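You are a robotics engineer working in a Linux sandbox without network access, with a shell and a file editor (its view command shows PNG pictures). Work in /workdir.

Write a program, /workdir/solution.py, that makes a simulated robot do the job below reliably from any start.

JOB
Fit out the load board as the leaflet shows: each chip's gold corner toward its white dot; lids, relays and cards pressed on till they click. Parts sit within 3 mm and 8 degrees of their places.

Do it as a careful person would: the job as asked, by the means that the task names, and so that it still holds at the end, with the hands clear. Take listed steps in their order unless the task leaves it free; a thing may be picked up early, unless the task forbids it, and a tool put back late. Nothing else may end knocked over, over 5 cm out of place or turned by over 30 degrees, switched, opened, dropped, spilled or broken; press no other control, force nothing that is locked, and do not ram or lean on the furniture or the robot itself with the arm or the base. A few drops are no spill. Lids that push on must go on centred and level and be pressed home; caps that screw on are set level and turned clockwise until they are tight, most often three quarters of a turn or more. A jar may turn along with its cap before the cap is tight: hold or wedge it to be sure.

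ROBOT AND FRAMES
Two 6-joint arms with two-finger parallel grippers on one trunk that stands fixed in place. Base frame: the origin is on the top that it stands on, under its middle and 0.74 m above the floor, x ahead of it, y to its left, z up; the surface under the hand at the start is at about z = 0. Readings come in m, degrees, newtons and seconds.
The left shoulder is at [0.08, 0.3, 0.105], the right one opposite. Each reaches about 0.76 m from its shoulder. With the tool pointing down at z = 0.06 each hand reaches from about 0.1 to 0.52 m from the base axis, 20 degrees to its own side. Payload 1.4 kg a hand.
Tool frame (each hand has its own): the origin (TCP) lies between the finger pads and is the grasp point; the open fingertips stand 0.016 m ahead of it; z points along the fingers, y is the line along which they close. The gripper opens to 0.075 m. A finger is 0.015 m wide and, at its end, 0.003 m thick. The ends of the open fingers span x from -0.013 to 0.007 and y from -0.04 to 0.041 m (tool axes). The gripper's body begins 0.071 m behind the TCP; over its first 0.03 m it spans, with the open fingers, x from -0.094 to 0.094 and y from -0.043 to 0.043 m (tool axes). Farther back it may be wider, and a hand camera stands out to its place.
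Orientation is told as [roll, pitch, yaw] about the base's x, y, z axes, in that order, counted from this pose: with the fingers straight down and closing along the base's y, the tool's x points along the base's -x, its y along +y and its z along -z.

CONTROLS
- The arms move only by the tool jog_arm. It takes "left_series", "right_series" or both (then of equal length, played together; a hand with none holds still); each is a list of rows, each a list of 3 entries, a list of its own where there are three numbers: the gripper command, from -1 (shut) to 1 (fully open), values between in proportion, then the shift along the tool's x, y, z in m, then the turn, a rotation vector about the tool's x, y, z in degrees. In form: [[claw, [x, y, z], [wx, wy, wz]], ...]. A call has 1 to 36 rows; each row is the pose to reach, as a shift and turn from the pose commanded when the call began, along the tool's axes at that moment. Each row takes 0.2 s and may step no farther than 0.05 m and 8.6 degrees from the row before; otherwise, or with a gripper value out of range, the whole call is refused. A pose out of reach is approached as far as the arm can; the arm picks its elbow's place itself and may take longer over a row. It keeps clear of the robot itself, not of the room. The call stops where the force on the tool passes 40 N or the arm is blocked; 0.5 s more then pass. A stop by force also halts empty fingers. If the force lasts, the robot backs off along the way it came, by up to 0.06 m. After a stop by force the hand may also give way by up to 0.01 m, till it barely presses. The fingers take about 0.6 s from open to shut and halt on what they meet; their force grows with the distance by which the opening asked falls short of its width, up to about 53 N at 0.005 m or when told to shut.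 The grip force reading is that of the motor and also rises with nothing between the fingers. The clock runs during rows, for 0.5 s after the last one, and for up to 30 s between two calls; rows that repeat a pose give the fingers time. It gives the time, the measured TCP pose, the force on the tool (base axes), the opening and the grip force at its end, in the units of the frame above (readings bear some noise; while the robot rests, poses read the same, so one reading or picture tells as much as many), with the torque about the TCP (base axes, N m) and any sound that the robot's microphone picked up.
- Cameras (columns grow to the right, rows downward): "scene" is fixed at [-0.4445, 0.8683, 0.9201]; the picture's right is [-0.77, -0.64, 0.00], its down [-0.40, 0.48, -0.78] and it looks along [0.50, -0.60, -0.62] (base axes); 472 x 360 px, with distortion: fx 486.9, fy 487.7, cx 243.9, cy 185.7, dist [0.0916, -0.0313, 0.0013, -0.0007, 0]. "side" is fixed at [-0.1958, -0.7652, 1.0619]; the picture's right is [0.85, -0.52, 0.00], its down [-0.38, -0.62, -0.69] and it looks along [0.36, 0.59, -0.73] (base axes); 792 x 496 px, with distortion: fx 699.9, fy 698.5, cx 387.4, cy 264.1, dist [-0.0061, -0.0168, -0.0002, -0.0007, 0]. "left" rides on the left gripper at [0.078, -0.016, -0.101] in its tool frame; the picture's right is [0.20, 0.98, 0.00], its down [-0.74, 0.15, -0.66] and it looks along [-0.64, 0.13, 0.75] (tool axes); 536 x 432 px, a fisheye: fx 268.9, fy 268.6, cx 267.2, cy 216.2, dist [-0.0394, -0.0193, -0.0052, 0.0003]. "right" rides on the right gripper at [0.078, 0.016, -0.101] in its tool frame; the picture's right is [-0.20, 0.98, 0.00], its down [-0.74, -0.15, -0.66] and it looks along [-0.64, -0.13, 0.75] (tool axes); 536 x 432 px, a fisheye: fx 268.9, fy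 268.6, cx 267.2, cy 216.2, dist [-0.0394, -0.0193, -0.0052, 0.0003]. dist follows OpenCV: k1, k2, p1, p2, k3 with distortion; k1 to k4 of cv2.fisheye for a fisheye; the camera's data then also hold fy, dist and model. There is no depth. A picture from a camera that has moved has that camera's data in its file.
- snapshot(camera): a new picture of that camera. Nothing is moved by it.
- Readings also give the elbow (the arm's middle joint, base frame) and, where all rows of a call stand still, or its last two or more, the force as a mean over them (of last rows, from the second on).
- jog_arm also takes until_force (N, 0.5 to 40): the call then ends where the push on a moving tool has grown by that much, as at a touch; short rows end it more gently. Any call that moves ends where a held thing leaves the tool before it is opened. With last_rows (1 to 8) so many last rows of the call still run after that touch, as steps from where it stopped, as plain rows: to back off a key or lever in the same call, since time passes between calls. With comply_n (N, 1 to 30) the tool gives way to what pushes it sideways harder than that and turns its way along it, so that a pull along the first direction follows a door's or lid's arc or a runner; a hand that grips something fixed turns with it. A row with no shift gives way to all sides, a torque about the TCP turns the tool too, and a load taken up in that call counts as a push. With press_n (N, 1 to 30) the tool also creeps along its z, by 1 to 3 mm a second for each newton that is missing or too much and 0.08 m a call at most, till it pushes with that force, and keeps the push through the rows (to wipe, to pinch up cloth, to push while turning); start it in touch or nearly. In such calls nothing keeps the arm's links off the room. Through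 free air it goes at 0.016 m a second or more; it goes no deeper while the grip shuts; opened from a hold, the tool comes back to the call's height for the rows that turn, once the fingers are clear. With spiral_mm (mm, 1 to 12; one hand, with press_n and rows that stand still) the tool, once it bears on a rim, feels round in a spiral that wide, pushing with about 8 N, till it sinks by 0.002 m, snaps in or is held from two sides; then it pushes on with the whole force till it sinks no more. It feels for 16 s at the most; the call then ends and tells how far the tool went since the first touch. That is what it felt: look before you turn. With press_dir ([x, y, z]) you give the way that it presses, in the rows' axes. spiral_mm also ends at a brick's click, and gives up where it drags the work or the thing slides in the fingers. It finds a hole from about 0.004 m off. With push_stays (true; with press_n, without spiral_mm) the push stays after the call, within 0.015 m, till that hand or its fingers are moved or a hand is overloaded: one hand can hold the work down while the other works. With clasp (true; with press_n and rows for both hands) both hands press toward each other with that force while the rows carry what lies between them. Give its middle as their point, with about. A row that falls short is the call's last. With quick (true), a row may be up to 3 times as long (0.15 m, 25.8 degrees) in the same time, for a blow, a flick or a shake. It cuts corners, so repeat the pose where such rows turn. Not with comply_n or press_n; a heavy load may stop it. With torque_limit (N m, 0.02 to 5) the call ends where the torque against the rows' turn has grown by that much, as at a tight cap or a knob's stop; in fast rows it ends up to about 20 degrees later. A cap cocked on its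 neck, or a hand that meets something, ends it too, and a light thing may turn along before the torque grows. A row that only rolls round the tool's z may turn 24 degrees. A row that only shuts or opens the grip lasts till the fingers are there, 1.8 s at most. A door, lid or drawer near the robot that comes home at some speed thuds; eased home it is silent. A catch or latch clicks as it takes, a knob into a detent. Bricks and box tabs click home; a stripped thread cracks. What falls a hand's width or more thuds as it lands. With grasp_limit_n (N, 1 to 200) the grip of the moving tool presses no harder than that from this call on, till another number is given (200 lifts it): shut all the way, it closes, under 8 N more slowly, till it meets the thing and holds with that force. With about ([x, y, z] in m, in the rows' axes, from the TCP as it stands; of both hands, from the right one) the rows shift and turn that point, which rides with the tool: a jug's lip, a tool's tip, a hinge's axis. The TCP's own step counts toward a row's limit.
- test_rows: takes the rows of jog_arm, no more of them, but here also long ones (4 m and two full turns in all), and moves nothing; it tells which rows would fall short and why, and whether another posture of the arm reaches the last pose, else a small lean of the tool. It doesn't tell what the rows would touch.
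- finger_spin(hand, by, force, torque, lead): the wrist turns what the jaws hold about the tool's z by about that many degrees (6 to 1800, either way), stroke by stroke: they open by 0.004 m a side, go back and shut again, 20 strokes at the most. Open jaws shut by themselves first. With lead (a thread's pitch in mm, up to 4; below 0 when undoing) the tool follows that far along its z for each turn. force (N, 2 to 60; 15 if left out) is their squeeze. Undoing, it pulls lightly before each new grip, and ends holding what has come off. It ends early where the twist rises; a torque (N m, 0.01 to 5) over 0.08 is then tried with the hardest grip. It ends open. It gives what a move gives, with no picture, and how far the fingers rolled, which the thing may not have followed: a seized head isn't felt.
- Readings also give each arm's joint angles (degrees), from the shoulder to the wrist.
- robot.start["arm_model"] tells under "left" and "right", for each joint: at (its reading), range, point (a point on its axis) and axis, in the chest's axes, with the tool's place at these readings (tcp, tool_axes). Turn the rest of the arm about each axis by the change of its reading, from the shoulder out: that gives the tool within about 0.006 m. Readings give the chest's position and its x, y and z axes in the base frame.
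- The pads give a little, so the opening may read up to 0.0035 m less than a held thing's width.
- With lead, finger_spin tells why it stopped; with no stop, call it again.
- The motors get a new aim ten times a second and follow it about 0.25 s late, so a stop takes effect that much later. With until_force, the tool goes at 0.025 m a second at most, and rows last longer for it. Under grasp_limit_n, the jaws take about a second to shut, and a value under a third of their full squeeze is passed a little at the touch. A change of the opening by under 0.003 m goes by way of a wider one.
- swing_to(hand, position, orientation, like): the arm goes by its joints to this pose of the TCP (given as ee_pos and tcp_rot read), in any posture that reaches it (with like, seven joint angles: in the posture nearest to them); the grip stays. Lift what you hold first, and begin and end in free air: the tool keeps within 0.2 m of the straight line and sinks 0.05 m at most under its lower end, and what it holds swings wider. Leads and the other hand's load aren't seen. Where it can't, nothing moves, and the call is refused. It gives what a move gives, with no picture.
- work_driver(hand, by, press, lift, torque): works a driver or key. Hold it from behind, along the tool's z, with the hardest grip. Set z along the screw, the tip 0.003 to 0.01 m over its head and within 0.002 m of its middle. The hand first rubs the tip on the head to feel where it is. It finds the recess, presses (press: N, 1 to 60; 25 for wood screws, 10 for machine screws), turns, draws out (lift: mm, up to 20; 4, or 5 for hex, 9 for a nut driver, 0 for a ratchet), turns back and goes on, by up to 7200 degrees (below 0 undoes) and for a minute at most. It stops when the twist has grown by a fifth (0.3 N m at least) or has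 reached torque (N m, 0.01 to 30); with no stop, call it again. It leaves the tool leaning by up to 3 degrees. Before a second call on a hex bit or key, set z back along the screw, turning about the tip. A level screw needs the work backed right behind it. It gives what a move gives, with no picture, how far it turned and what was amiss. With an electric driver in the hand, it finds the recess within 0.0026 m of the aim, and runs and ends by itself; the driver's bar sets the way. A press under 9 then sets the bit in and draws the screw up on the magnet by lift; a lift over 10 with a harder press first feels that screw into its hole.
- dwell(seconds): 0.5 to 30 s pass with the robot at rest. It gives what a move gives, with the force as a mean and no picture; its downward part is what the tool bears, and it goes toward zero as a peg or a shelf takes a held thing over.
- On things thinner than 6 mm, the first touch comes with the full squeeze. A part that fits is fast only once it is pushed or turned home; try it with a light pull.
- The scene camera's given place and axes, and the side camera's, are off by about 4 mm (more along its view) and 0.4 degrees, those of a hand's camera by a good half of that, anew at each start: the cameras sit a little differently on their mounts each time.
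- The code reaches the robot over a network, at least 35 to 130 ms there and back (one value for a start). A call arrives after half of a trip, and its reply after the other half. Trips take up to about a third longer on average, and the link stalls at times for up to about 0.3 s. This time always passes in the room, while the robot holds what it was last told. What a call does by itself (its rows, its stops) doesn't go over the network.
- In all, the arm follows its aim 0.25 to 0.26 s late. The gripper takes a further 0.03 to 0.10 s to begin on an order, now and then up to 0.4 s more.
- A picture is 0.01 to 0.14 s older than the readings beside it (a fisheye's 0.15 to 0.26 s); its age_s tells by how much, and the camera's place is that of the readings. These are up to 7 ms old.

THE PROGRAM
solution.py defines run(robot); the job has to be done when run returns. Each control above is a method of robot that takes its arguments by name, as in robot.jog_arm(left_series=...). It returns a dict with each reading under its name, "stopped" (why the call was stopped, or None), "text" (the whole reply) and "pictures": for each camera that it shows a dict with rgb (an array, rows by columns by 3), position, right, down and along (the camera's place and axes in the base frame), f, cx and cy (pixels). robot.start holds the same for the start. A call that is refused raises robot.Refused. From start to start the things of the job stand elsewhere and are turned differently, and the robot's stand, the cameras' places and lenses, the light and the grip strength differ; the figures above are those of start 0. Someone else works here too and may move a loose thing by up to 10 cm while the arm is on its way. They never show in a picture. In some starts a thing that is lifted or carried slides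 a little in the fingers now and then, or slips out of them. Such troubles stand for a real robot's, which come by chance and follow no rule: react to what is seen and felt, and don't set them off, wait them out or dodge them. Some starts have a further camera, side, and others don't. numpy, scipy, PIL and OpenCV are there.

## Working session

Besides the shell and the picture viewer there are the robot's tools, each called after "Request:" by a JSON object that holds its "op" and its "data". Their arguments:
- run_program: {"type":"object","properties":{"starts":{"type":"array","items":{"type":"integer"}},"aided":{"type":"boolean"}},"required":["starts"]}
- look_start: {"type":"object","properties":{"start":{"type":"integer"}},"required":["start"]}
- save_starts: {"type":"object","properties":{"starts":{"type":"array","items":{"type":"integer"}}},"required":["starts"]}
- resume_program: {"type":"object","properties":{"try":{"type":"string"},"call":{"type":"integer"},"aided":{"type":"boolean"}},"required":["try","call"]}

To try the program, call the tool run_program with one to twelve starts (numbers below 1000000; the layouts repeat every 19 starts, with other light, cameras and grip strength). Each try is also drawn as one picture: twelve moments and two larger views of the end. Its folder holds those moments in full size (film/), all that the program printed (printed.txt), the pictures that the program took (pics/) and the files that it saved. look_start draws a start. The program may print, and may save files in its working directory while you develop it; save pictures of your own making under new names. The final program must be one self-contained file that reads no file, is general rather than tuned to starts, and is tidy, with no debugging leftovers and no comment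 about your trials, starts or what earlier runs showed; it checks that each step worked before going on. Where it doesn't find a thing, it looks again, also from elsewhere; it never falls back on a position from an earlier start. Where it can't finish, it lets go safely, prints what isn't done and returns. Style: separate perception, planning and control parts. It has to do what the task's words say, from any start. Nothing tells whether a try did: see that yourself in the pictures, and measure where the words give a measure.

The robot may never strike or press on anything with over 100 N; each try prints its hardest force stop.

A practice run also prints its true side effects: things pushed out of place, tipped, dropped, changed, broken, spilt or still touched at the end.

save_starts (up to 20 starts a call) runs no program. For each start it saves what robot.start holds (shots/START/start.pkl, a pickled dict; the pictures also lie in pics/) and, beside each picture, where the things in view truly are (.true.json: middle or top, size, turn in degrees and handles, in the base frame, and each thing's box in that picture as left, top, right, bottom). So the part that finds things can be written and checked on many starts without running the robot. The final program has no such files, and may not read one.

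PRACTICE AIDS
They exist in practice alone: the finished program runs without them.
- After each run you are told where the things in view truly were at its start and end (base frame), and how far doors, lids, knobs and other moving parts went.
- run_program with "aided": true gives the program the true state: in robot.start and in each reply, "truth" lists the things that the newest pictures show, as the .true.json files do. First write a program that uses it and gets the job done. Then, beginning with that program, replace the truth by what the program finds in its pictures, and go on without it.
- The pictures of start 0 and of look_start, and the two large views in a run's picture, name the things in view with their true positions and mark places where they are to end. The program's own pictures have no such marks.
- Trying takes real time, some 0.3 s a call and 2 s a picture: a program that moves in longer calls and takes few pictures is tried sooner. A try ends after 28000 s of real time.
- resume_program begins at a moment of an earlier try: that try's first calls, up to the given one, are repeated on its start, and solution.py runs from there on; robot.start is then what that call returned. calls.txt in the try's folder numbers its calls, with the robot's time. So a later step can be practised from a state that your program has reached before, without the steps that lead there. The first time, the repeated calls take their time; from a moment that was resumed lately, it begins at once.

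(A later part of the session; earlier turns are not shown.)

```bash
        table = likeness(view, "table", cv2.GaussianBlur(view.rgb, (0, 0), 0.8)) > 0.5
        usable = view.zones == 0
        verdict = np.where(usable & table, 1, np.where(usable & (silhouette(view, known, 3) == 0), 2, 0)).astype(np.uint8)
        near = norm(MAP_CELLS - view.eye) < 620
        for level, height in enumerate(HULL_LEVELS):
            seen = lookup(verdict, view.project(MAP_CELLS[near] + (0, 0, height)), cv2.INTER_NEAREST)
            self.free[level][near] += (seen == 1) & (self.free[level][near] < 250)
            self.taken[level][near] += (seen == 2) & (self.taken[level][near] < 250)

    def bare(self):
        """The cells that are known to be bare table."""
        return self.free[0] > self.taken[0]

    def heights(self, board):
        blocked = self.taken > 4.0 * self.free
        heights = np.where(blocked.all(0), UNKNOWN_HEIGHT, np.r_[0, HULL_LEVELS[1:]][blocked.argmin(0)])
        heights *= cv2.morphologyEx(blocked[0].astype(np.uint8), cv2.MORPH_OPEN, np.ones((2, 2), np.uint8))
        rows, columns = np.nonzero(cv2.erode(self.bare().astype(np.uint8), np.ones((5, 5), np.uint8)))
        on_table = np.zeros(heights.shape, bool)
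        on_table[max(0, rows.min() - 1):, max(0, columns.min() - 1):columns.max() + 2] = True
        behind = MAP_CELLS[..., 0] > board[0, 3] + LEAFLET_BEHIND_BOARD
        paper = ((self.taken[0] > self.free[0]) & behind & on_table).astype(np.uint8)
        paper = cv2.morphologyEx(paper, cv2.MORPH_OPEN, np.ones((9, 9), np.uint8))
        paper = cv2.dilate(paper, np.ones((1, 3), np.uint8))
        depth = np.cumsum(np.maximum.accumulate(paper, 0), 0) * MAP_STEP
        return np.where(depth > 0, LEAFLET_SLOPE * depth, heights * on_table)


def assumed_heights():
    """A cautious guess at the surroundings, before they have been seen."""
    return np.maximum(70.0, LEAFLET_SLOPE * (MAP_CELLS[..., 0] - 430))


class Terrain:
    """The height of everything on the table, in cells of a millimetre."""

    def __init__(self, heights, things):
        size = np.array(heights.shape[::-1]) * MAP_STEP
        self.origin = MAP_CELLS[0, 0, :2] - (MAP_STEP - 1) / 2
        self.maps = {0: cv2.resize((4 * heights).astype(np.int16), tuple(size), interpolation=cv2.INTER_NEAREST)}
        solids = [apply(place, corners) for shape, place in things for corners in shape.corners]
        drawn = np.zeros_like(self.maps[0])
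        for corners in sorted(solids, key=lambda corners: corners[:, 2].max()):
            outline = cv2.convexHull((8 * (corners[:, :2] - self.origin)[:, ::-1]).round().astype(np.int32))
            cv2.fillConvexPoly(drawn, outline, int(4 * corners[:, 2].max()), shift=3)
        np.maximum(self.maps[0], drawn, out=self.maps[0])

    def height(self, points, margin=0):
        """The greatest height within a margin of each point."""
        if margin not in self.maps:
            self.maps[margin] = cv2.dilate(self.maps[0], np.ones((2 * margin + 1,) * 2, np.uint8))
        cells = np.clip((points[..., :2] - self.origin + 0.5).astype(int), 0, np.array(self.maps[0].shape) - 1)
        return self.maps[margin][cells[..., 0], cells[..., 1]] / 4

    def clearance(self, points, margin):
        return (points[:, 2] - self.height(points, margin)).min()
E
cat > g_finder.py <<'E'
from f_search import *


# ======================================================================================================================
# Perception: finding the board, the tray and the parts
# ======================================================================================================================

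MAP_STEP = 4
MAP_CELLS = lattice(np.arange(-80, 760, MAP_STEP), np.arange(-800, 1000, MAP_STEP), [0]).reshape(210, 450, 3)
SIGHT = 560.0
GOOD_MATCH, FAIR_MATCH = 1.9, 1.55

Match = namedtuple("Match", "quality pose")
NO_MATCH = Match(0.0, None)


def fit_fingers(views, mount):
    """Fits the open fingers in several pictures of one hand, with the tool at the origin."""
    fixed = [copy.copy(view) for view in views]
    for view in fixed:
        view.locate(np.eye(4), mount)
        view.zones &= 1
    return refine(fixed, FINGERS, np.eye(4), Prior(np.eye(4), mount, (3, 3, 4, 0.2, 0.2, 0.2)),
                  reaches=(14, 9, 6, 4, 2.5, 2))


def colour_map(views, colour, height):
    """How much the table's cells show a colour at a height, over all pictures."""
    total, weights = np.zeros(MAP_CELLS.shape[:2]), np.zeros(MAP_CELLS.shape[:2])
    for view in views:
        distances = norm(MAP_CELLS - view.eye)
        near = distances < SIGHT
        pixels = view.project(MAP_CELLS[near] + (0, 0, height))
        weight = (view.zone_at(pixels) == 0) * (SIGHT / distances[near]) ** 2
        total[near] += weight * likeness(view, colour, lookup(view.rgb, pixels))
        weights[near] += weight
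    return total / np.maximum(weights, 1)


def blob_spots(colours, size_x, size_y, count, allowed=True):
    """The spots where a patch of about this size stands out most from what is round it."""
    inner, outer = (tuple(int(factor * size / MAP_STEP) | 1 for size in (size_y, size_x)) for factor in (1, 2))
    response = cv2.GaussianBlur(cv2.blur(colours, inner) - 0.8 * cv2.blur(colours, outer), (0, 0), 1) * allowed
    peaks = np.argwhere((response == cv2.dilate(response, np.ones(inner[::-1], np.uint8))) & (response > 0.1))
    peaks = peaks[np.argsort(-response[tuple(peaks.T)])[:count]]
    return MAP_CELLS[tuple(peaks.T)]


def best_views(views, point, radius, count):
    """The pictures that show most of a spot from nearest by."""
    spots = point + flat_offsets(radius, radius / 2)
    ranked = sorted(((view.shows(spots).mean() ** 2 / norm(point - view.eye) ** 2, index)
                     for index, view in enumerate(views)), reverse=True)
    return [views[index] for worth, index in ranked[:count] if worth > max(0.15 * ranked[0][0], 0.25 / SIGHT ** 2)]


def sight_board(view, guess, doubt, others=()):
    """Fits the board in one picture; doubt says how far off it may appear. Gives None unless the fit is good."""
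    starts = [guess]
    if doubt > 4:
        places = [guess @ turn_z(turn) @ turn_x(roll) @ turn_y(lean) for turn, roll, lean in
                  lattice(np.arange(-7.5, 7.6, 2.5), (-3, 0, 3), (-3, 0, 3)) * min(1, doubt / 30)]
        rough = search([view], BOARD_FACE, "green", places, flat_offsets(doubt, doubt / 12), blur=2.5, keep=4)
        starts = [place for _, place in rough]
    prior = Prior(guess, guess, (20, 20, 20, 4, 4, 4))
    fit = max((refine([view], BOARD, place, prior, others, reaches=(5, 3.5, 2.5, 2)) for place in starts),
              key=lambda fit: fit.support)
    return fit if fit.support > 0.58 and fit.count > 120 else None


def judge(views, shape, colour, place, spread, others=(), held=False):
    """Refines a rough pose, which may be off by about the spread in the world's axes, and rates the result."""
    prior = Prior(place, pose(position=apply(place, shape.middle())), spread)
    return rate(views, shape, colour, refine(views, shape, place, prior, others, held), others, held)


def rate(views, shape, colour, fit, others=(), held=False):
    score = search(views, shape, colour, [fit.pose], np.zeros((1, 3)), others, held)[0][0]
    return Match((score + fit.support) * min(1, fit.count / 40), fit.pose)


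def better(*matches):
    return max(matches, key=lambda match: match.quality, default=NO_MATCH)


def find_tray(views, board):
    """The tray lies near the board; its pockets tell its front from its back."""
    near_board = norm(MAP_CELLS - board[:3, 3]) < 420
    best = NO_MATCH
    for spot in blob_spots(colour_map(views, "grey", TRAY_TOP), 170, 150, 3, near_board):
        seen_in = best_views(views, spot, 80, 3)
        if seen_in:
            places = [pose(position=spot) @ turn_z(heading) for heading in range(-45, 46, 3)]
            rough = search(seen_in, TRAY, "grey", places, flat_offsets(36, 3), blur=2.0)[0][1]
            best = better(best, *[judge(seen_in, TRAY, "grey", rough @ turn_z(heading), (5, 5, 1, 0.4, 0.4, 3))
                                  for heading in (0, 180)])
    return best


def lying_poses(kind, lies, spot, floor):
    """The poses in which a part may lie at a spot, coarsely."""
    for lie in lies:
        upright = abs(lie[2, 2]) > 0.99
        headings = [0] if upright and kind.symmetry == ROUND else range(0, 360 // kind.symmetry if upright else 360, 12)
        for heading in headings:
            yield resting(kind, turn_z(heading) @ lie, spot[0], spot[1], floor)


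def nearby_poses(kind, place, turns, leans=(0,), rises=(0,)):
    middle = apply(place, kind.shape.middle())
    return [shift(z=rise) @ turned_about(place, middle, turn_z(turn) @ turn_x(roll) @ turn_y(lean))
            for turn, roll, lean, rise in lattice(turns, leans, leans, rises)]


def track(kind, views, place, reach, others=()):
    """Finds a part again near where it was."""
    turns = (0,) if kind.symmetry == ROUND else (-8, -4, 0, 4, 8)
    rough = search(views, kind.shape, kind.colour, nearby_poses(kind, place, turns), flat_offsets(reach, reach / 6), others)
    flat = max(abs(place[2, :3] @ lie[2, :3]) for lie in kind.lies) > cos(2.5)
    spread = (4, 4, 1, 0.7, 0.7, 4) if flat else (4, 4, 2, 4, 4, 4)
    return judge(views, kind.shape, kind.colour, rough[0][1], spread, others)


def find_at(kind, views, spot, floor, others=(), thorough=False):
    """The likeliest pose of a part near a spot; a thorough search also tries the rarer ways to lie."""
    views = best_views(views, spot + (0, 0, floor + 10), kind.shape.radius(), 3)
    if not views:
        return NO_MATCH
    lies = kind.lies if thorough else kind.lies[:3 if "relay" in kind.name else 1]
    rough = search(views, kind.shape, kind.colour, list(lying_poses(kind, lies, spot, floor)), flat_offsets(14, 2),
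                   others, blur=1.8, keep=5 if thorough else 3)
    return better(*[track(kind, views, place, 3, others) for score, place in rough if score > max(0.4, 0.8 * rough[0][0])])


def find_leaning(kind, views, match, others=()):
    """Tries whether a part that fits badly when flat is propped up on something."""
    views = best_views(views, apply(match.pose, kind.shape.middle()), kind.shape.radius(), 3)
    for lean, rises, reach in ((16, (3, 9), 12), (6, (-2, 2), 5)):
        if views and match.quality < GOOD_MATCH + 0.3:
            places = nearby_poses(kind, match.pose, (-lean * 0.7, 0, lean * 0.7), (-lean, 0, lean), rises)
            rough = search(views, kind.shape, kind.colour, places, flat_offsets(reach, reach / 5), others,
                           blur=1.3 + lean / 20, keep=5)
            best = better(*[judge(views, kind.shape, kind.colour, place, (5, 5, 4, 8, 8, 8), others) for _, place in rough])
            match = best if best.quality > match.quality + 0.05 else match
    return match


def find_on_tray(kind, views, tray, others=()):
    """Looks for parts in their own places on the tray."""
    matches = []
    for home in kind.homes:
        seen_in = best_views(views, apply(tray @ home, kind.shape.middle()), kind.shape.radius(), 3)
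        if seen_in:
            places = [tray @ shift(z=rise) @ home for rise in ((0,) if kind is CHIP else (-2, 0, 2))]
            score, place = search(seen_in, kind.shape, kind.colour, places, flat_offsets(3, 1), others)[0]
            if score > 0.35:
                matches.append(judge(seen_in, kind.shape, kind.colour, place, (2, 2, 1.5, 1.5, 1.5, 3), others))
    return matches


def inside(shape, place, points, margin=0.0):
    """Which points lie over or under the shape."""
    local = apply(invert(place), points)[..., :2]
    return (abs(local - shape.middle()[:2]) < np.ptp(shape.vertices(), axis=0)[:2] / 2 + margin).all(-1)


def find_parts(kind, views, board, tray, count, others=(), thorough=False):
    """The best matches for loose parts of a kind, at most count of them and none where one of the others is."""
    height = apply(resting(kind, kind.lies[0], 0, 0), kind.shape.vertices())[:, 2].max() * 0.65
    size = 1.15 * kind.shape.radius()
    allowed = thorough | ~inside(BOARD, board, MAP_CELLS)
    matches = [] if tray is None else find_on_tray(kind, views, tray, others)
    if sum(match.quality > GOOD_MATCH for match in matches) < count:
        for spot in blob_spots(colour_map(views, kind.colour, height), size, size, count + 7, allowed):
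            on_tray = tray is not None and inside(TRAY, tray, spot, -6)
            floor = BOARD_TOP if inside(BOARD, board, spot, -6) else TRAY_TOP if on_tray else 0.0
            match = find_at(kind, views, spot, floor, others, thorough)
            propped = inside(BOARD, board, spot, 40) or tray is not None and inside(TRAY, tray, spot, 40)
            if match.quality > 0.8 and propped and (thorough or "card" in kind.name):
                match = find_leaning(kind, views, match, others)
            matches.append(match)
    chosen, taken = [], [apply(place, shape.middle()) for shape, place in others if shape is kind.shape]
    for match in sorted(matches, key=lambda match: -match.quality):
        if len(chosen) < count and match.pose is not None:
            middle = apply(match.pose, kind.shape.middle())
            if all(norm(middle - other) > 0.75 * kind.shape.radius() for other in taken):
                chosen.append(match)
                taken.append(middle)
    return chosen
E
sed -i 's/^import itertools$/import copy/' a_geometry.py
cat > i_motion.py <<'E'
from h_terrain import *


# ======================================================================================================================
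# Planning: collision checks and ways through free air
# ======================================================================================================================

FINGER_LEVELS = np.array([16, 13, 10, 6, 2, -4, -12, -20, -30, -40, -50, -60, -70.0])
FINGER_BACKS = np.interp(-FINGER_LEVELS, (-16, -11.7, 25, 55, 70), (-8.5, -10.5, -42, -92, -94))
FINGER_THICKNESSES = np.interp(-FINGER_LEVELS, (-16, 12, 49, 70), (3, 7.6, 23, 26))
FINGER_SKIN = np.array([(x, y, z) for z, back, thickness in zip(FINGER_LEVELS, FINGER_BACKS, FINGER_THICKNESSES)
                        for x in np.linspace(back, 6.5, 6 if z > 0 else 9) for y in (0.8, thickness)])
HAND_SKIN = np.vstack([
    lattice(np.linspace(-94, 8, 7), np.linspace(-43, 43, 6), (-71, -100)),
    lattice((-76, -44, -12), (-32, 0, 32), (-125, -150)),
    lattice((60, 78, 96), (-34, -17, 0, 17, 34), (-84, -118)),
    lattice((20, 40), (-16, 16), (-120,)),
])
BALL = unit(np.vstack([np.eye(3), -np.eye(3), lattice((-1, 1), (-1, 1), (-1, 1))]))
POST_RADIUS, PEDESTAL_RADIUS, LINK_RADIUS = 30.0, 52.0, 38.0


def finger_skin(opening):
    return np.vstack([finger_points(FINGER_SKIN, side, opening) for side in (-1, 1)])


def arm_skin(hand, joints):
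    """Points on the wrist's motors and the forearm."""
    _, elbow, forearm_end, wrist = arm_points(hand, joints)
    outward = (turn_z(joints[0]) @ turn_y(sum(joints[1:4]) - 180))[:3, 0]
    middles = np.array([wrist, wrist + 55 * outward, forearm_end, (forearm_end + elbow) / 2])
    return (middles[:, None] + 42 * BALL).reshape(-1, 3)


def distance_to_segment(points, start, end):
    share = np.clip((points - start) @ (end - start) / np.sum((end - start) ** 2), 0, 1)
    return norm(points - start - share[:, None] * (end - start))


def robot_clearance(hand, joints, hand_points, arm_points_):
    """How far the hand and the forearm keep from the post, the arms' pedestals and the hand's own upper arm."""
    everything = np.vstack([hand_points, arm_points_])
    gaps = [norm(everything[:, :2]).min() - POST_RADIUS,
            distance_to_segment(hand_points, *arm_points(hand, joints)[:2]).min() - LINK_RADIUS]
    for owner in SIDES:
        base, top = arm_base(owner), 130 if owner == hand else 400
        gaps.append(distance_to_segment(hand_points if owner == hand else everything, base * (1, 1, 0),
                                        np.r_[base[:2], top]).min() - PEDESTAL_RADIUS)
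    return min(gaps)


class Space:
    """Tells where one hand may go."""

    def __init__(self, hand, calibration, terrain):
        self.hand, self.calibration, self.terrain = hand, calibration, terrain

    def joints(self, tool):
        return self.calibration.joints(self.hand, tool)

    def tool(self, joints):
        return self.calibration.tool(self.hand, joints)

    def bulk_clearance(self, joints, tool, opening):
        """The room left round everything but the fingers' ends."""
        fingers = finger_skin(opening)
        hand_points = apply(tool, np.vstack([HAND_SKIN, fingers[fingers[:, 2] < -25]]))
        links = arm_skin(self.hand, joints)
        return min(self.terrain.clearance(hand_points, 5) - 3, self.terrain.clearance(links, 12) - 3,
                   robot_clearance(self.hand, joints, hand_points, links))

    def travel_clearance(self, joints, opening, load):
        tool = self.tool(joints)
        ends = apply(tool, np.vstack([finger_skin(opening), load]))
        return min(self.bulk_clearance(joints, tool, opening) - 5, self.terrain.clearance(ends, 12) - 12,
                   robot_clearance(self.hand, joints, ends[::7], ends[:1]) - 5)

    def raised(self, joints, height, radius=np.inf):
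        """A posture like this one with the TCP that high, and the wrist no farther out than the radius."""
        tool = forward_kinematics(self.hand, joints)
        outward = turn_z(joints[0])[:3, 0]
        excess = max(0, (arm_points(self.hand, joints)[3] - arm_base(self.hand)) @ outward - radius)
        for pull in np.arange(excess, excess + 200, 10):
            higher = inverse_kinematics(self.hand, shift(z=max(0, height - tool[2, 3])) @ pose(position=-pull * outward) @ tool)
            if higher[2] > JOINT_LOW[2] + 6:
                break
        return np.clip(higher, JOINT_LOW, JOINT_HIGH)

    def route(self, start, goal, opening, load=np.zeros((0, 3))):
        """The postures along the lowest clear way between two postures, or along the clearest if none is clear."""
        slack = [min(0, self.travel_clearance(joints, opening, load)) for joints in (start, goal)]
        ends = [forward_kinematics(self.hand, joints)[:3, 3] for joints in (start, goal)]
        best, best_clearance = None, -np.inf
        for height, radius in [(0, np.inf), *lattice((85, 105, 130, 160, 200), (np.inf, 330, 250))]:
            corners = [start, self.raised(start, height, radius), self.raised(goal, height, radius), goal]
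            way = postures_between(self.hand, corners)
            clearance = np.inf
            for joints in way:
                spot = forward_kinematics(self.hand, joints)[:3, 3]
                allowance = min([0] + [room - 1 for room, end in zip(slack, ends) if norm((spot - end)[:2]) < 14])
                clearance = min(clearance, self.travel_clearance(joints, opening, load) - allowance)
                if clearance <= best_clearance:
                    break
            if clearance > best_clearance:
                best, best_clearance = way, clearance
            if clearance >= 0:
                break
        return best, best_clearance


def postures_between(hand, corners, step=22.0, turn=6.5):
    """Straight runs of the joints from corner to corner, cut into small steps."""
    way = []
    for start, end in zip(corners, corners[1:]):
        tools = [forward_kinematics(hand, start + share * (end - start)) for share in np.linspace(0, 1, 7)]
        length = max(max(norm(a[:3, 3] - b[:3, 3]) / step, angle_between(a, b) / turn) for a, b in zip(tools, tools[1:]))
        way += [start + share * (end - start) for share in np.linspace(0, 1, int(np.ceil(6 * length - 1e-3)) + 1)[1:]]
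    return way or [corners[-1]]


def parked_joints(hand):
    return np.array([55.0 * SIDES[hand], -5, 103, 60, 0, 0])


def viewpoints(hand):
    """Postures from which a hand's camera overlooks the table."""
    for swing, (shoulder, elbow, pitch), roll, spin in itertools.product(
            range(-100, 101, 20), ((-18, 107, 80), (-15, 92, 78), (2, 92, 80), (5, 76, 76), (22, 72, 78)),
            (-20, 0, 20), (-75, -35, 0, 35, 75)):
        yield np.array([swing, shoulder, elbow, pitch, roll, spin], float)
E
sed -i 's/^import copy$/import copy\nimport itertools/' a_geometry.py
cat > k_arm.py <<'E'
from j_grasps import *


# ======================================================================================================================
# Control: one arm
# ======================================================================================================================

JOINT_FRICTION = np.array([0.13, 0.5, 0.44, 0.22, 0.3, 0.24])
JOINT_PLAY = 0.1


class Stopped(Exception):
    """A move ended early."""


def read_tool(reply, hand):
    rotation = Rotation.from_euler("xyz", reply[hand + "_tcp_rot"], degrees=True).as_matrix() @ TOOL_DOWN
    return pose(rotation, 1000 * np.array(reply[hand + "_ee_pos"]))


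def read_mount(reply, hand):
    picture = reply["pictures"][hand]
    axes = Rotation.from_matrix(np.array([picture["right"], picture["down"], picture["along"]]).T).as_matrix()
    return invert(read_tool(reply, hand)) @ pose(axes, 1000 * np.array(picture["position"]))


class Lag:
    """Learns by how much each joint trails its command: by a bias, and by its friction the way that it last went."""

    def __init__(self):
        self.state = np.c_[np.zeros(6), JOINT_FRICTION]
        self.covariance = np.tile(np.diag([0.3 ** 2, 0.06 ** 2]), (6, 1, 1))

    def expected(self, directions):
        return self.state[:, 0] + self.state[:, 1] * directions

    def forget(self, spread):
        self.covariance[:, 0, 0] += spread ** 2

    def learn(self, lags, directions):
        for joint in np.flatnonzero(directions):
            row = np.array([1, directions[joint]])
            gain = self.covariance[joint] @ row / (row @ self.covariance[joint] @ row + 0.06 ** 2)
            self.state[joint] += gain * (lags[joint] - row @ self.state[joint])
            self.covariance[joint] -= np.outer(gain, row @ self.covariance[joint]) - np.diag([0, 0.005 ** 2])


class Arm:
    """Moves one arm to true poses, making up for its errors and its friction."""

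    def __init__(self, robot, hand, calibration):
        self.robot, self.hand, self.calibration = robot, hand, calibration
        self.reply, self.lag = robot.start, Lag()
        self.readings = inverse_kinematics(hand, read_tool(robot.start, hand))
        self.command, self.swing_side = self.readings.copy(), 0.0
        self.opening_asked, self.table_colour, self.sounds = FULL_OPENING, TABLE_RGB, ""

    @property
    def tool(self):
        return self.calibration.tool(self.hand, self.readings, self.swing_side)

    @property
    def joints(self):
        """The readings, with the first joint's play taken out."""
        return self.readings - np.eye(6)[0] * JOINT_PLAY * self.swing_side

    @property
    def opening(self):
        return 1000 * self.reply[self.hand + "_width"]

    def _take(self, reply):
        readings = inverse_kinematics(self.hand, read_tool(reply, self.hand))
        self.swing_side = np.clip(self.swing_side + (readings[0] - self.readings[0]) / JOINT_PLAY, -1, 1)
        self.reply, self.readings = reply, readings
        self.sounds += reply["text"]

    def send(self, commands, **options):
        """Plays joint commands as rows; tells whether all of them ran."""
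        commands = [posture for pair in zip([self.command] + commands, commands)
                    for posture in postures_between(self.hand, pair, 46, 8.2)]
        claw = float(np.clip(2 * self.opening_asked / FULL_OPENING - 1, -1, 1))
        for first in range(0, len(commands), 36):
            back = invert(forward_kinematics(self.hand, self.command))
            twists = [to_twist(back @ forward_kinematics(self.hand, joints)) for joints in commands[first:first + 36]]
            rows = [[claw, (twist[:3] / 1000).tolist(), np.degrees(twist[3:]).tolist()] for twist in twists]
            self._take(self.robot.jog_arm(**{self.hand + "_series": rows}, **options))
            self.command = commands[first:first + 36][-1]
            if self.reply["stopped"]:
                self.command = self.readings.copy()
                self.lag.forget(0.5)
                return False
        return True

    def follow(self, way, free=True, **options):
        """Takes the joints through a list of postures, leading each by the lag to be expected."""
        start, previous, command = self.readings, self.joints, self.command
        commands, directions, runs = [], np.zeros(6), np.zeros(6)
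        for joints in way:
            moving = abs(joints - previous) > 0.03
            heading = np.where(moving, np.sign(joints - previous), directions)
            runs = np.where(heading == directions, runs, 0) + abs(joints - previous) * moving
            directions, previous = heading, np.where(moving, joints, previous)
            ahead = joints + self.lag.expected(directions) + np.eye(6)[0] * JOINT_PLAY * directions
            command = np.where(directions != 0, ahead, command)
            commands.append(command)
        if not self.send(commands + [command], **options):
            raise Stopped(self.reply["stopped"])
        if free:
            self.lag.forget(0.02 + 0.006 * norm(self.readings - start))
            self.lag.learn(self.command - self.readings, directions * ((runs > 0.4) | (abs(self.readings - start) > 0.1)))

    def straight(self, *tools, step=12.0, **options):
        """Moves the tool in straight lines through true poses."""
        way = []
        for start, end in zip((self.tool, *tools), tools):
            count = int(max(norm(end[:3, 3] - start[:3, 3]) / step, angle_between(start, end) / 5)) + 1
            way += [self.calibration.joints(self.hand, blend(start, end, share)) for share in np.linspace(0, 1, count + 1)[1:]]
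        self.follow([np.clip(joints, JOINT_LOW - 1, JOINT_HIGH + 1) for joints in way], **options)

    def settle(self, tool, tolerance, tries=2):
        """Corrects what is left of an error after a move."""
        for _ in range(tries):
            if norm(self.tool[:3, 3] - tool[:3, 3]) > tolerance:
                self.straight(tool)

    def set_opening(self, opening, **options):
        self.opening_asked = opening
        self.send([self.command] * 2, **options)

    def look(self):
        picture = self.robot.snapshot(camera=self.hand)["pictures"][self.hand]
        view = self.calibration.locate(View(picture, self.hand, self.readings, self.swing_side, self.opening))
        colour = table_colour(view)
        view.table_colour = self.table_colour = self.table_colour if colour is None else colour
        return view
E
echo "from i_motion import *" > j_grasps.py
cat > l_survey.py <<'E'
from k_arm import *


# ======================================================================================================================
# Control: the survey of the table
# ======================================================================================================================

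class Unfinished(Exception):
    """The job, or a step of it, cannot be done."""


class Part:
    """A part that has been found."""

    def __init__(self, kind, place):
        self.kind, self.pose = kind, place

    @property
    def middle(self):
        return apply(self.pose, self.kind.shape.middle())


class Cell:
    """Both arms and what is known of the table."""

    def __init__(self, robot):
        self.calibration = Calibration({hand: read_mount(robot.start, hand) for hand in SIDES})
        self.arms = {hand: Arm(robot, hand, self.calibration) for hand in SIDES}
        self.surroundings, self.heights = Surroundings(), assumed_heights()
        self.tray, self.loose, self.seated = None, [], {}
        self.working = set(SIDES)

    @property
    def board(self):
        return self.calibration.board

    def seated_things(self, board=None):
        return [(step.kind.shape, (self.board if board is None else board) @ step.seat) for step in self.seated.values()]

    def things(self, without=None):
        """The shapes and poses of all that is known to be on the table."""
        things = [(shape, place) for shape, place in ((BOARD, self.board), (TRAY, self.tray)) if place is not None]
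        return things + self.seated_things() + [(part.kind.shape, part.pose) for part in self.loose if part is not without]

    def spaces(self, without=None):
        terrain = Terrain(self.heights, self.things(without))
        return {hand: Space(hand, self.calibration, terrain) for hand in SIDES}

    def travel(self, hand, joints, load=np.zeros((0, 3)), without=None):
        """Takes an arm to a posture through free air, after parking the other."""
        spaces = self.spaces(without)
        for other in self.working - {hand}:
            self._travel(spaces[other], parked_joints(other))
        self.working = {hand}
        self._travel(spaces[hand], joints, load)

    def _travel(self, space, joints, load=np.zeros((0, 3))):
        arm = self.arms[space.hand]
        way, clearance = space.route(arm.joints, joints, max(arm.opening, arm.opening_asked), load)
        if clearance < -12:
            raise Stopped("no clear way")
        arm.follow(way)

    def look_from(self, hand, joints):
        self.travel(hand, joints)
        return self.arms[hand].look()

    def park(self):
        for hand in sorted(self.working):
            self._travel(self.spaces()[hand], parked_joints(hand))
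        self.working = set()


class Survey:
    """Calibrates the arms on the board and looks over the table."""

    def __init__(self, cell):
        self.cell, self.calibration, self.views = cell, cell.calibration, []
        spaces = cell.spaces()
        self.viewpoints = {hand: [joints for joints in viewpoints(hand)
                                  if spaces[hand].travel_clearance(joints, FULL_OPENING, np.zeros((0, 3))) > 5]
                           for hand in SIDES}

    def take(self, hand, joints):
        self.views.append(self.cell.look_from(hand, joints))
        return self.views[-1]

    def relocate(self):
        for view in self.views:
            self.calibration.locate(view)

    def imagined(self, hand, joints):
        """A view as it would be from a posture, without its picture."""
        view = copy.copy(next(view for view in self.views if view.hand == hand))
        view.camera = self.calibration.tool(hand, joints) @ self.calibration.mount(hand)
        view.to_camera = invert(view.camera)
        return view

    def find_board(self):
        for swing in (20, -15, 50):
            for hand, side in SIDES.items():
                self.take(hand, np.array([-side * swing, -15, 92, 78, 0, 0.0]))
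            spots = blob_spots(colour_map(self.views, "green", BOARD_TOP), 124, 250, 1, MAP_CELLS[..., 0] < 400)
            if len(spots) and any(view.shows(spots[0] + flat_offsets(120, 30)).mean() > 0.6 for view in self.views):
                self.calibration.board = shift(*spots[0][:2], BOARD_TOP)
                return
        raise Unfinished("the board was not found")

    def doubt(self, view):
        """How far from its expected place the board may appear in a view."""
        twists = self.calibration.camera_jacobian(view.hand, view.joints)[1]
        moves = (adjoint(invert(self.cell.board)) @ twists)[:3]
        return float(np.clip(2.5 * np.sqrt(np.trace(moves @ self.calibration.covariance[view.hand] @ moves.T)), 0, 70))

    def sight(self, view):
        self.calibration.locate(view)
        known = any(sighting.hand == view.hand for sighting in self.calibration.sightings)
        fit = sight_board(view, self.cell.board, 15 if known else 70)
        if fit is not None:
            self.calibration.add_board(view, fit)

    def calibration_postures(self, hand, count):
        """The postures with the board well in sight that tell most about the arm's errors."""
        spots = apply(self.cell.board, lattice(np.linspace(-60, 60, 4), np.linspace(-120, 120, 7), [0]))
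        options = []
        for joints in self.viewpoints[hand]:
            view = self.imagined(hand, joints)
            distance = norm(view.eye - self.cell.board[:3, 3])
            if distance < 470 and view.shows(spots).mean() > 0.7:
                camera, twists = self.calibration.camera_jacobian(hand, joints)
                noise = POSE_NOISE * max(1, distance / 260) ** 2
                options.append((joints, (adjoint(invert(camera)) @ twists) / noise[:, None]))
        information, chosen = np.diag(ERROR_SPREADS ** -2), []
        for _ in range(min(count, len(options))):
            gains = [np.linalg.slogdet(information + rows.T @ rows)[1] for _, rows in options]
            joints, rows = options.pop(int(np.argmax(gains)))
            information += rows.T @ rows
            chosen.append(joints)
        return chosen

    def covering_postures(self, wanted, count):
        """Postures that add most to the sight of the wanted spots, as pairs of hand and joints."""
        def worth(view):
            return view.shows(wanted) * np.clip((340 / norm(wanted - view.eye)) ** 2 - 0.25, 0, 1)

        options = [(hand, joints) for hand in SIDES for joints in self.viewpoints[hand] if joints[4] == 0]
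        worths = np.array([worth(self.imagined(*option)) for option in options])
        cover, chosen = sum((worth(view) for view in self.views), np.zeros(len(wanted))), []
        while len(chosen) < count:
            gains = (np.exp(-1.5 * cover) * (1 - np.exp(-1.5 * worths))).mean(1)
            if gains.max() < 0.006:
                break
            chosen.append(options[gains.argmax()])
            cover += worths[gains.argmax()]
            worths[gains.argmax()] = 0
        return chosen

    def in_turn(self, hand, postures):
        """The postures in an order that keeps the way short."""
        postures, here = list(postures), self.cell.arms[hand].joints
        while postures:
            here = postures.pop(int(np.argmin([norm((joints - here) * (2, 1, 1, 1, 1, 1)) for joints in postures])))
            yield here

    def calibrate(self):
        for hand in reversed(SIDES):
            for joints in self.in_turn(hand, self.calibration_postures(hand, 6)):
                self.sight(self.take(hand, joints))
            self.relocate()
        if not self.calibration.sightings:
            raise Unfinished("the board was not found")

    def overlook(self, wanted, count):
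        chosen = self.covering_postures(wanted, count)
        for hand in sorted(SIDES, key=lambda hand: hand not in self.cell.working):
            for joints in self.in_turn(hand, [joints for owner, joints in chosen if owner == hand]):
                self.take(hand, joints)

    def work_area(self):
        spots = lattice(np.arange(10, 620, 25), np.arange(-560, 561, 25) + self.cell.board[1, 3], [0])
        return spots[np.min([norm(spots - arm_base(hand)) for hand in SIDES], 0) < 660]

    def run(self):
        self.find_board()
        self.calibrate()
        self.overlook(self.work_area(), 16)
        for hand in SIDES:
            own = [view for view in self.views if view.hand == hand]
            self.calibration.add_fingers(hand, fit_fingers(own[:8], self.calibration.mount(hand)))
        self.relocate()
E
cat > /workdir/dev/rec.py <<'E'
import pickle,cv2,numpy as np,copy,os
def save_views(name,views,extra):
    vs=[]
    for v in views:
        v=copy.copy(v);v.rgb=cv2.imencode('.png',v.rgb)[1];v.zones=None;vs.append(v)
    pickle.dump((vs,extra),open(name,'wb'))
def load_views(name):
    vs,extra=pickle.load(open(name,'rb'))
    for v in vs:
        v.rgb=cv2.imdecode(v.rgb,1);t=v.tool;v.locate(t,np.linalg.inv(t)@v.camera)
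    return vs,extra
E
cat > /workdir/solution.py <<'E'
import os;os.environ['OMP_NUM_THREADS']=os.environ['OPENBLAS_NUM_THREADS']='1'
import sys,time;sys.path[:0]=['/workdir/src','/workdir/dev']
from l_survey import *
from rec import *
np.set_printoptions(precision=2,suppress=True,linewidth=170)
def run(robot):
    t=time.time();cell=Cell(robot);s=Survey(cell)
    f=Arm.follow
    def follow(self,way,**k):
        f(self,way,**k);print(self.hand[0],len(way),(self.joints-way[-1]).round(2))
    Arm.follow=follow
    try: s.run()
    finally:
        save_views('survey.pkl',s.views,dict(cal=cell.calibration))
    print(len(s.views),Counter(x.hand for x in cell.calibration.sightings),cell.board[:3,3],round(time.time()-t),round(time.process_time()))
E
cd /workdir/dev; cat > t.py <<'E'
import sys,time,pickle;sys.path[:0]=['/workdir/src']
from l_survey import *
np.set_printoptions(precision=1,suppress=True,linewidth=170)
class R: start=pickle.load(open('/workdir/shots/0/start.pkl','rb'))
t=time.time();c=Cell(R);s=Survey(c);print({h:len(v) for h,v in s.viewpoints.items()},time.time()-t)
for q in list(viewpoints('left'))[375+7:450:15]+[parked_joints('left')]:
    T=c.calibration.tool('left',q);print(q,T[:3,3],(T@c.calibration.mount('left'))[:3,3],sum(q[1:4])-180,c.spaces()['left'].travel_clearance(q,75,np.zeros((0,3))))
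for h in SIDES:
  t=time.time();w,cl=c.spaces()[h].route(c.arms[h].joints,parked_joints(h),75);print(len(w),cl,time.time()-t,c.spaces()[h].travel_clearance(c.arms[h].joints,75,np.zeros((0,3))))
E
OMP_NUM_THREADS=1 python t.py
```

```text
{'left': 712, 'right': 712} 2.9602394104003906
[  0. -18. 107.  80.   0.   0.] [243.4 300.  178. ] [147.5 284.2 261.6] -11.0 49.04011267796034
[  0. -15.  92.  78.   0.   0.] [295.7 300.  239.4] [182.6 284.2 297.7] -25.0 84.5013361443883
[ 0.  2. 92. 80.  0.  0.] [318.  300.  170.5] [229.8 284.2 262.2] -6.0 71.89880413138101
[ 0.  5. 76. 76.  0.  0.] [386.6 300.  230. ] [275.6 284.2 292.3] -23.0 111.04065792117527
[ 0. 22. 72. 78.  0.  0.] [416.4 300.  151.4] [325.2 284.2 240.2] -8.0 52.60594650536254
[ 55.  -5. 103.  60.   0.   0.] [229.2 542.5 155. ] [178.7 444.2 219.9] -22.0 55.233158822791694
16 24.18819490254505 0.06047940254211426 20.979933643590243
15 28.316451788610166 0.059868812561035156 24.907775279766057
```

```bash
cd /workdir; ls -la . src dev runs; wc -l src/*.py; cat solution.py
```

```text
.:
total 40
drwxr-xr-x  9 agent agent 4096 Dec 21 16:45 .
drwxr-xr-x 22 root  root  4096 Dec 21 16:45 ..
drwxr-xr-x  3 agent agent 4096 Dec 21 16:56 dev
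drwxr-xr-x  2 agent agent 4096 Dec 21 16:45 pics
drwxr-xr-x 15 agent agent 4096 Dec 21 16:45 runs
drwxr-xr-x 21 agent agent 4096 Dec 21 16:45 shots
-rw-r--r--  1 agent agent  700 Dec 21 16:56 solution.py
drwxr-xr-x  2 agent agent 4096 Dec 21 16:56 src
drwxr-xr-x  3 agent agent 4096 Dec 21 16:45 start0
drwxr-xr-x  2 agent agent 4096 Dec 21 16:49 v

dev:
total 868
drwxr-xr-x 3 agent agent   4096 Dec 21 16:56 .
drwxr-xr-x 9 agent agent   4096 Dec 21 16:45 ..
drwxr-xr-x 2 agent agent   4096 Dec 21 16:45 __pycache__
-rw-r--r-- 1 agent agent   2792 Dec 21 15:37 b1.py
-rw-r--r-- 1 agent agent    926 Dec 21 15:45 b2.py
-rw-r--r-- 1 agent agent   2259 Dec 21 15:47 b3.py
-rw-r--r-- 1 agent agent   2422 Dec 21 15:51 b4.py
-rw-r--r-- 1 agent agent   1811 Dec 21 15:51 b5.py
-rw-r--r-- 1 agent agent    771 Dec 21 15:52 b6.py
-rw-r--r-- 1 agent agent   2481 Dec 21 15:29 base.py
-rw-r--r-- 1 agent agent   2236 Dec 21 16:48 c1.py
-rw-r--r-- 1 agent agent   2024 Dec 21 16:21 c2.py
-rw-r--r-- 1 agent agent 129609 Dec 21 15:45 cal0.pkl
-rw-r--r-- 1 agent agent 127904 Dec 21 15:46 cal1.pkl
-rw-r--r-- 1 agent agent 127563 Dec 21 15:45 cal11.pkl
-rw-r--r-- 1 agent agent 130291 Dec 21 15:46 cal13.pkl
-rw-r--r-- 1 agent agent 129268 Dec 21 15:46 cal18.pkl
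-rw-r--r-- 1 agent agent 130291 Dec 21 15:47 cal7.pkl
-rw-r--r-- 1 agent agent    637 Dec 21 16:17 cal_old.py
-rw-r--r-- 1 agent agent   6993 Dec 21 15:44 edge.py
-rw-r--r-- 1 agent agent   2500 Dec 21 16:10 f1.pkl
-rw-r--r-- 1 agent agent   3862 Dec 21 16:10 f1.py
-rw-r--r-- 1 agent agent   4133 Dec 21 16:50 models.py
-rw-r--r-- 1 agent agent   2674 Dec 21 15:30 mot.py
-rw-r--r-- 1 agent agent    915 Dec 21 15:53 p1.py
-rw-r--r-- 1 agent agent   3317 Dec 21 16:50 p2.py
-rw-r--r-- 1 agent agent    415 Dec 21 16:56 rec.py
-rw-r--r-- 1 agent agent    736 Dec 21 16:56 t.py
-rw-r--r-- 1 agent agent   1597 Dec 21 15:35 viz.py

runs:
total 60
drwxr-xr-x 15 agent agent 4096 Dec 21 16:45 .
drwxr-xr-x  9 agent agent 4096 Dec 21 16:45 ..
drwxr-xr-x  2 agent agent 4096 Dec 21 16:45 003_start0
drwxr-xr-x  2 agent agent 4096 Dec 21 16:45 004_start0
drwxr-xr-x  2 agent agent 4096 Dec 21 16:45 004_start11
drwxr-xr-x  2 agent agent 4096 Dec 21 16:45 005_start0
drwxr-xr-x  2 agent agent 4096 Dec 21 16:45 005_start1
drwxr-xr-x  2 agent agent 4096 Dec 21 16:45 005_start11
drwxr-xr-x  2 agent agent 4096 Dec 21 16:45 005_start13
drwxr-xr-x  2 agent agent 4096 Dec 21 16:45 005_start18
drwxr-xr-x  2 agent agent 4096 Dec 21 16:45 005_start7
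drwxr-xr-x  2 agent agent 4096 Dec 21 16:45 006_start0
drwxr-xr-x  2 agent agent 4096 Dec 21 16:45 006_start1
drwxr-xr-x  2 agent agent 4096 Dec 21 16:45 006_start17
drwxr-xr-x  2 agent agent 4096 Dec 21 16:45 006_start7

src:
total 116
drwxr-xr-x 2 agent agent  4096 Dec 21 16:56 .
drwxr-xr-x 9 agent agent  4096 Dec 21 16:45 ..
-rw-r--r-- 1 agent agent  8341 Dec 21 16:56 a_geometry.py
-rw-r--r-- 1 agent agent  3700 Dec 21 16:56 b_robot.py
-rw-r--r-- 1 agent agent  9069 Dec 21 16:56 c_kit.py
-rw-r--r-- 1 agent agent  9083 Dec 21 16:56 d_view.py
-rw-r--r-- 1 agent agent  6317 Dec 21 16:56 e_calibration.py
-rw-r--r-- 1 agent agent  5973 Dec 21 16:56 f_search.py
-rw-r--r-- 1 agent agent 10129 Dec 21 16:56 g_finder.py
-rw-r--r-- 1 agent agent  4595 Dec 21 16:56 h_terrain.py
-rw-r--r-- 1 agent agent  6784 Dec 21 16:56 i_motion.py
-rw-r--r-- 1 agent agent    23 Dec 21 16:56 j_grasps.py
-rw-r--r-- 1 agent agent  6431 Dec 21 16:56 k_arm.py
-rw-r--r-- 1 agent agent  8544 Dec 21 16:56 l_survey.py
  205 src/a_geometry.py
   73 src/b_robot.py
  215 src/c_kit.py
  169 src/d_view.py
  117 src/e_calibration.py
  103 src/f_search.py
  189 src/g_finder.py
   88 src/h_terrain.py
  130 src/i_motion.py
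    1 src/j_grasps.py
  135 src/k_arm.py
  190 src/l_survey.py
 1615 total
import os;os.environ['OMP_NUM_THREADS']=os.environ['OPENBLAS_NUM_THREADS']='1'
import sys,time;sys.path[:0]=['/workdir/src','/workdir/dev']
from l_survey import *
from rec import *
np.set_printoptions(precision=2,suppress=True,linewidth=170)
def run(robot):
    t=time.time();cell=Cell(robot);s=Survey(cell)
    f=Arm.follow
    def follow(self,way,**k):
        f(self,way,**k);print(self.hand[0],len(way),(self.joints-way[-1]).round(2))
    Arm.follow=follow
    try: s.run()
    finally:
        save_views('survey.pkl',s.views,dict(cal=cell.calibration))
    print(len(s.views),Counter(x.hand for x in cell.calibration.sightings),cell.board[:3,3],round(time.time()-t),round(time.process_time()))
```

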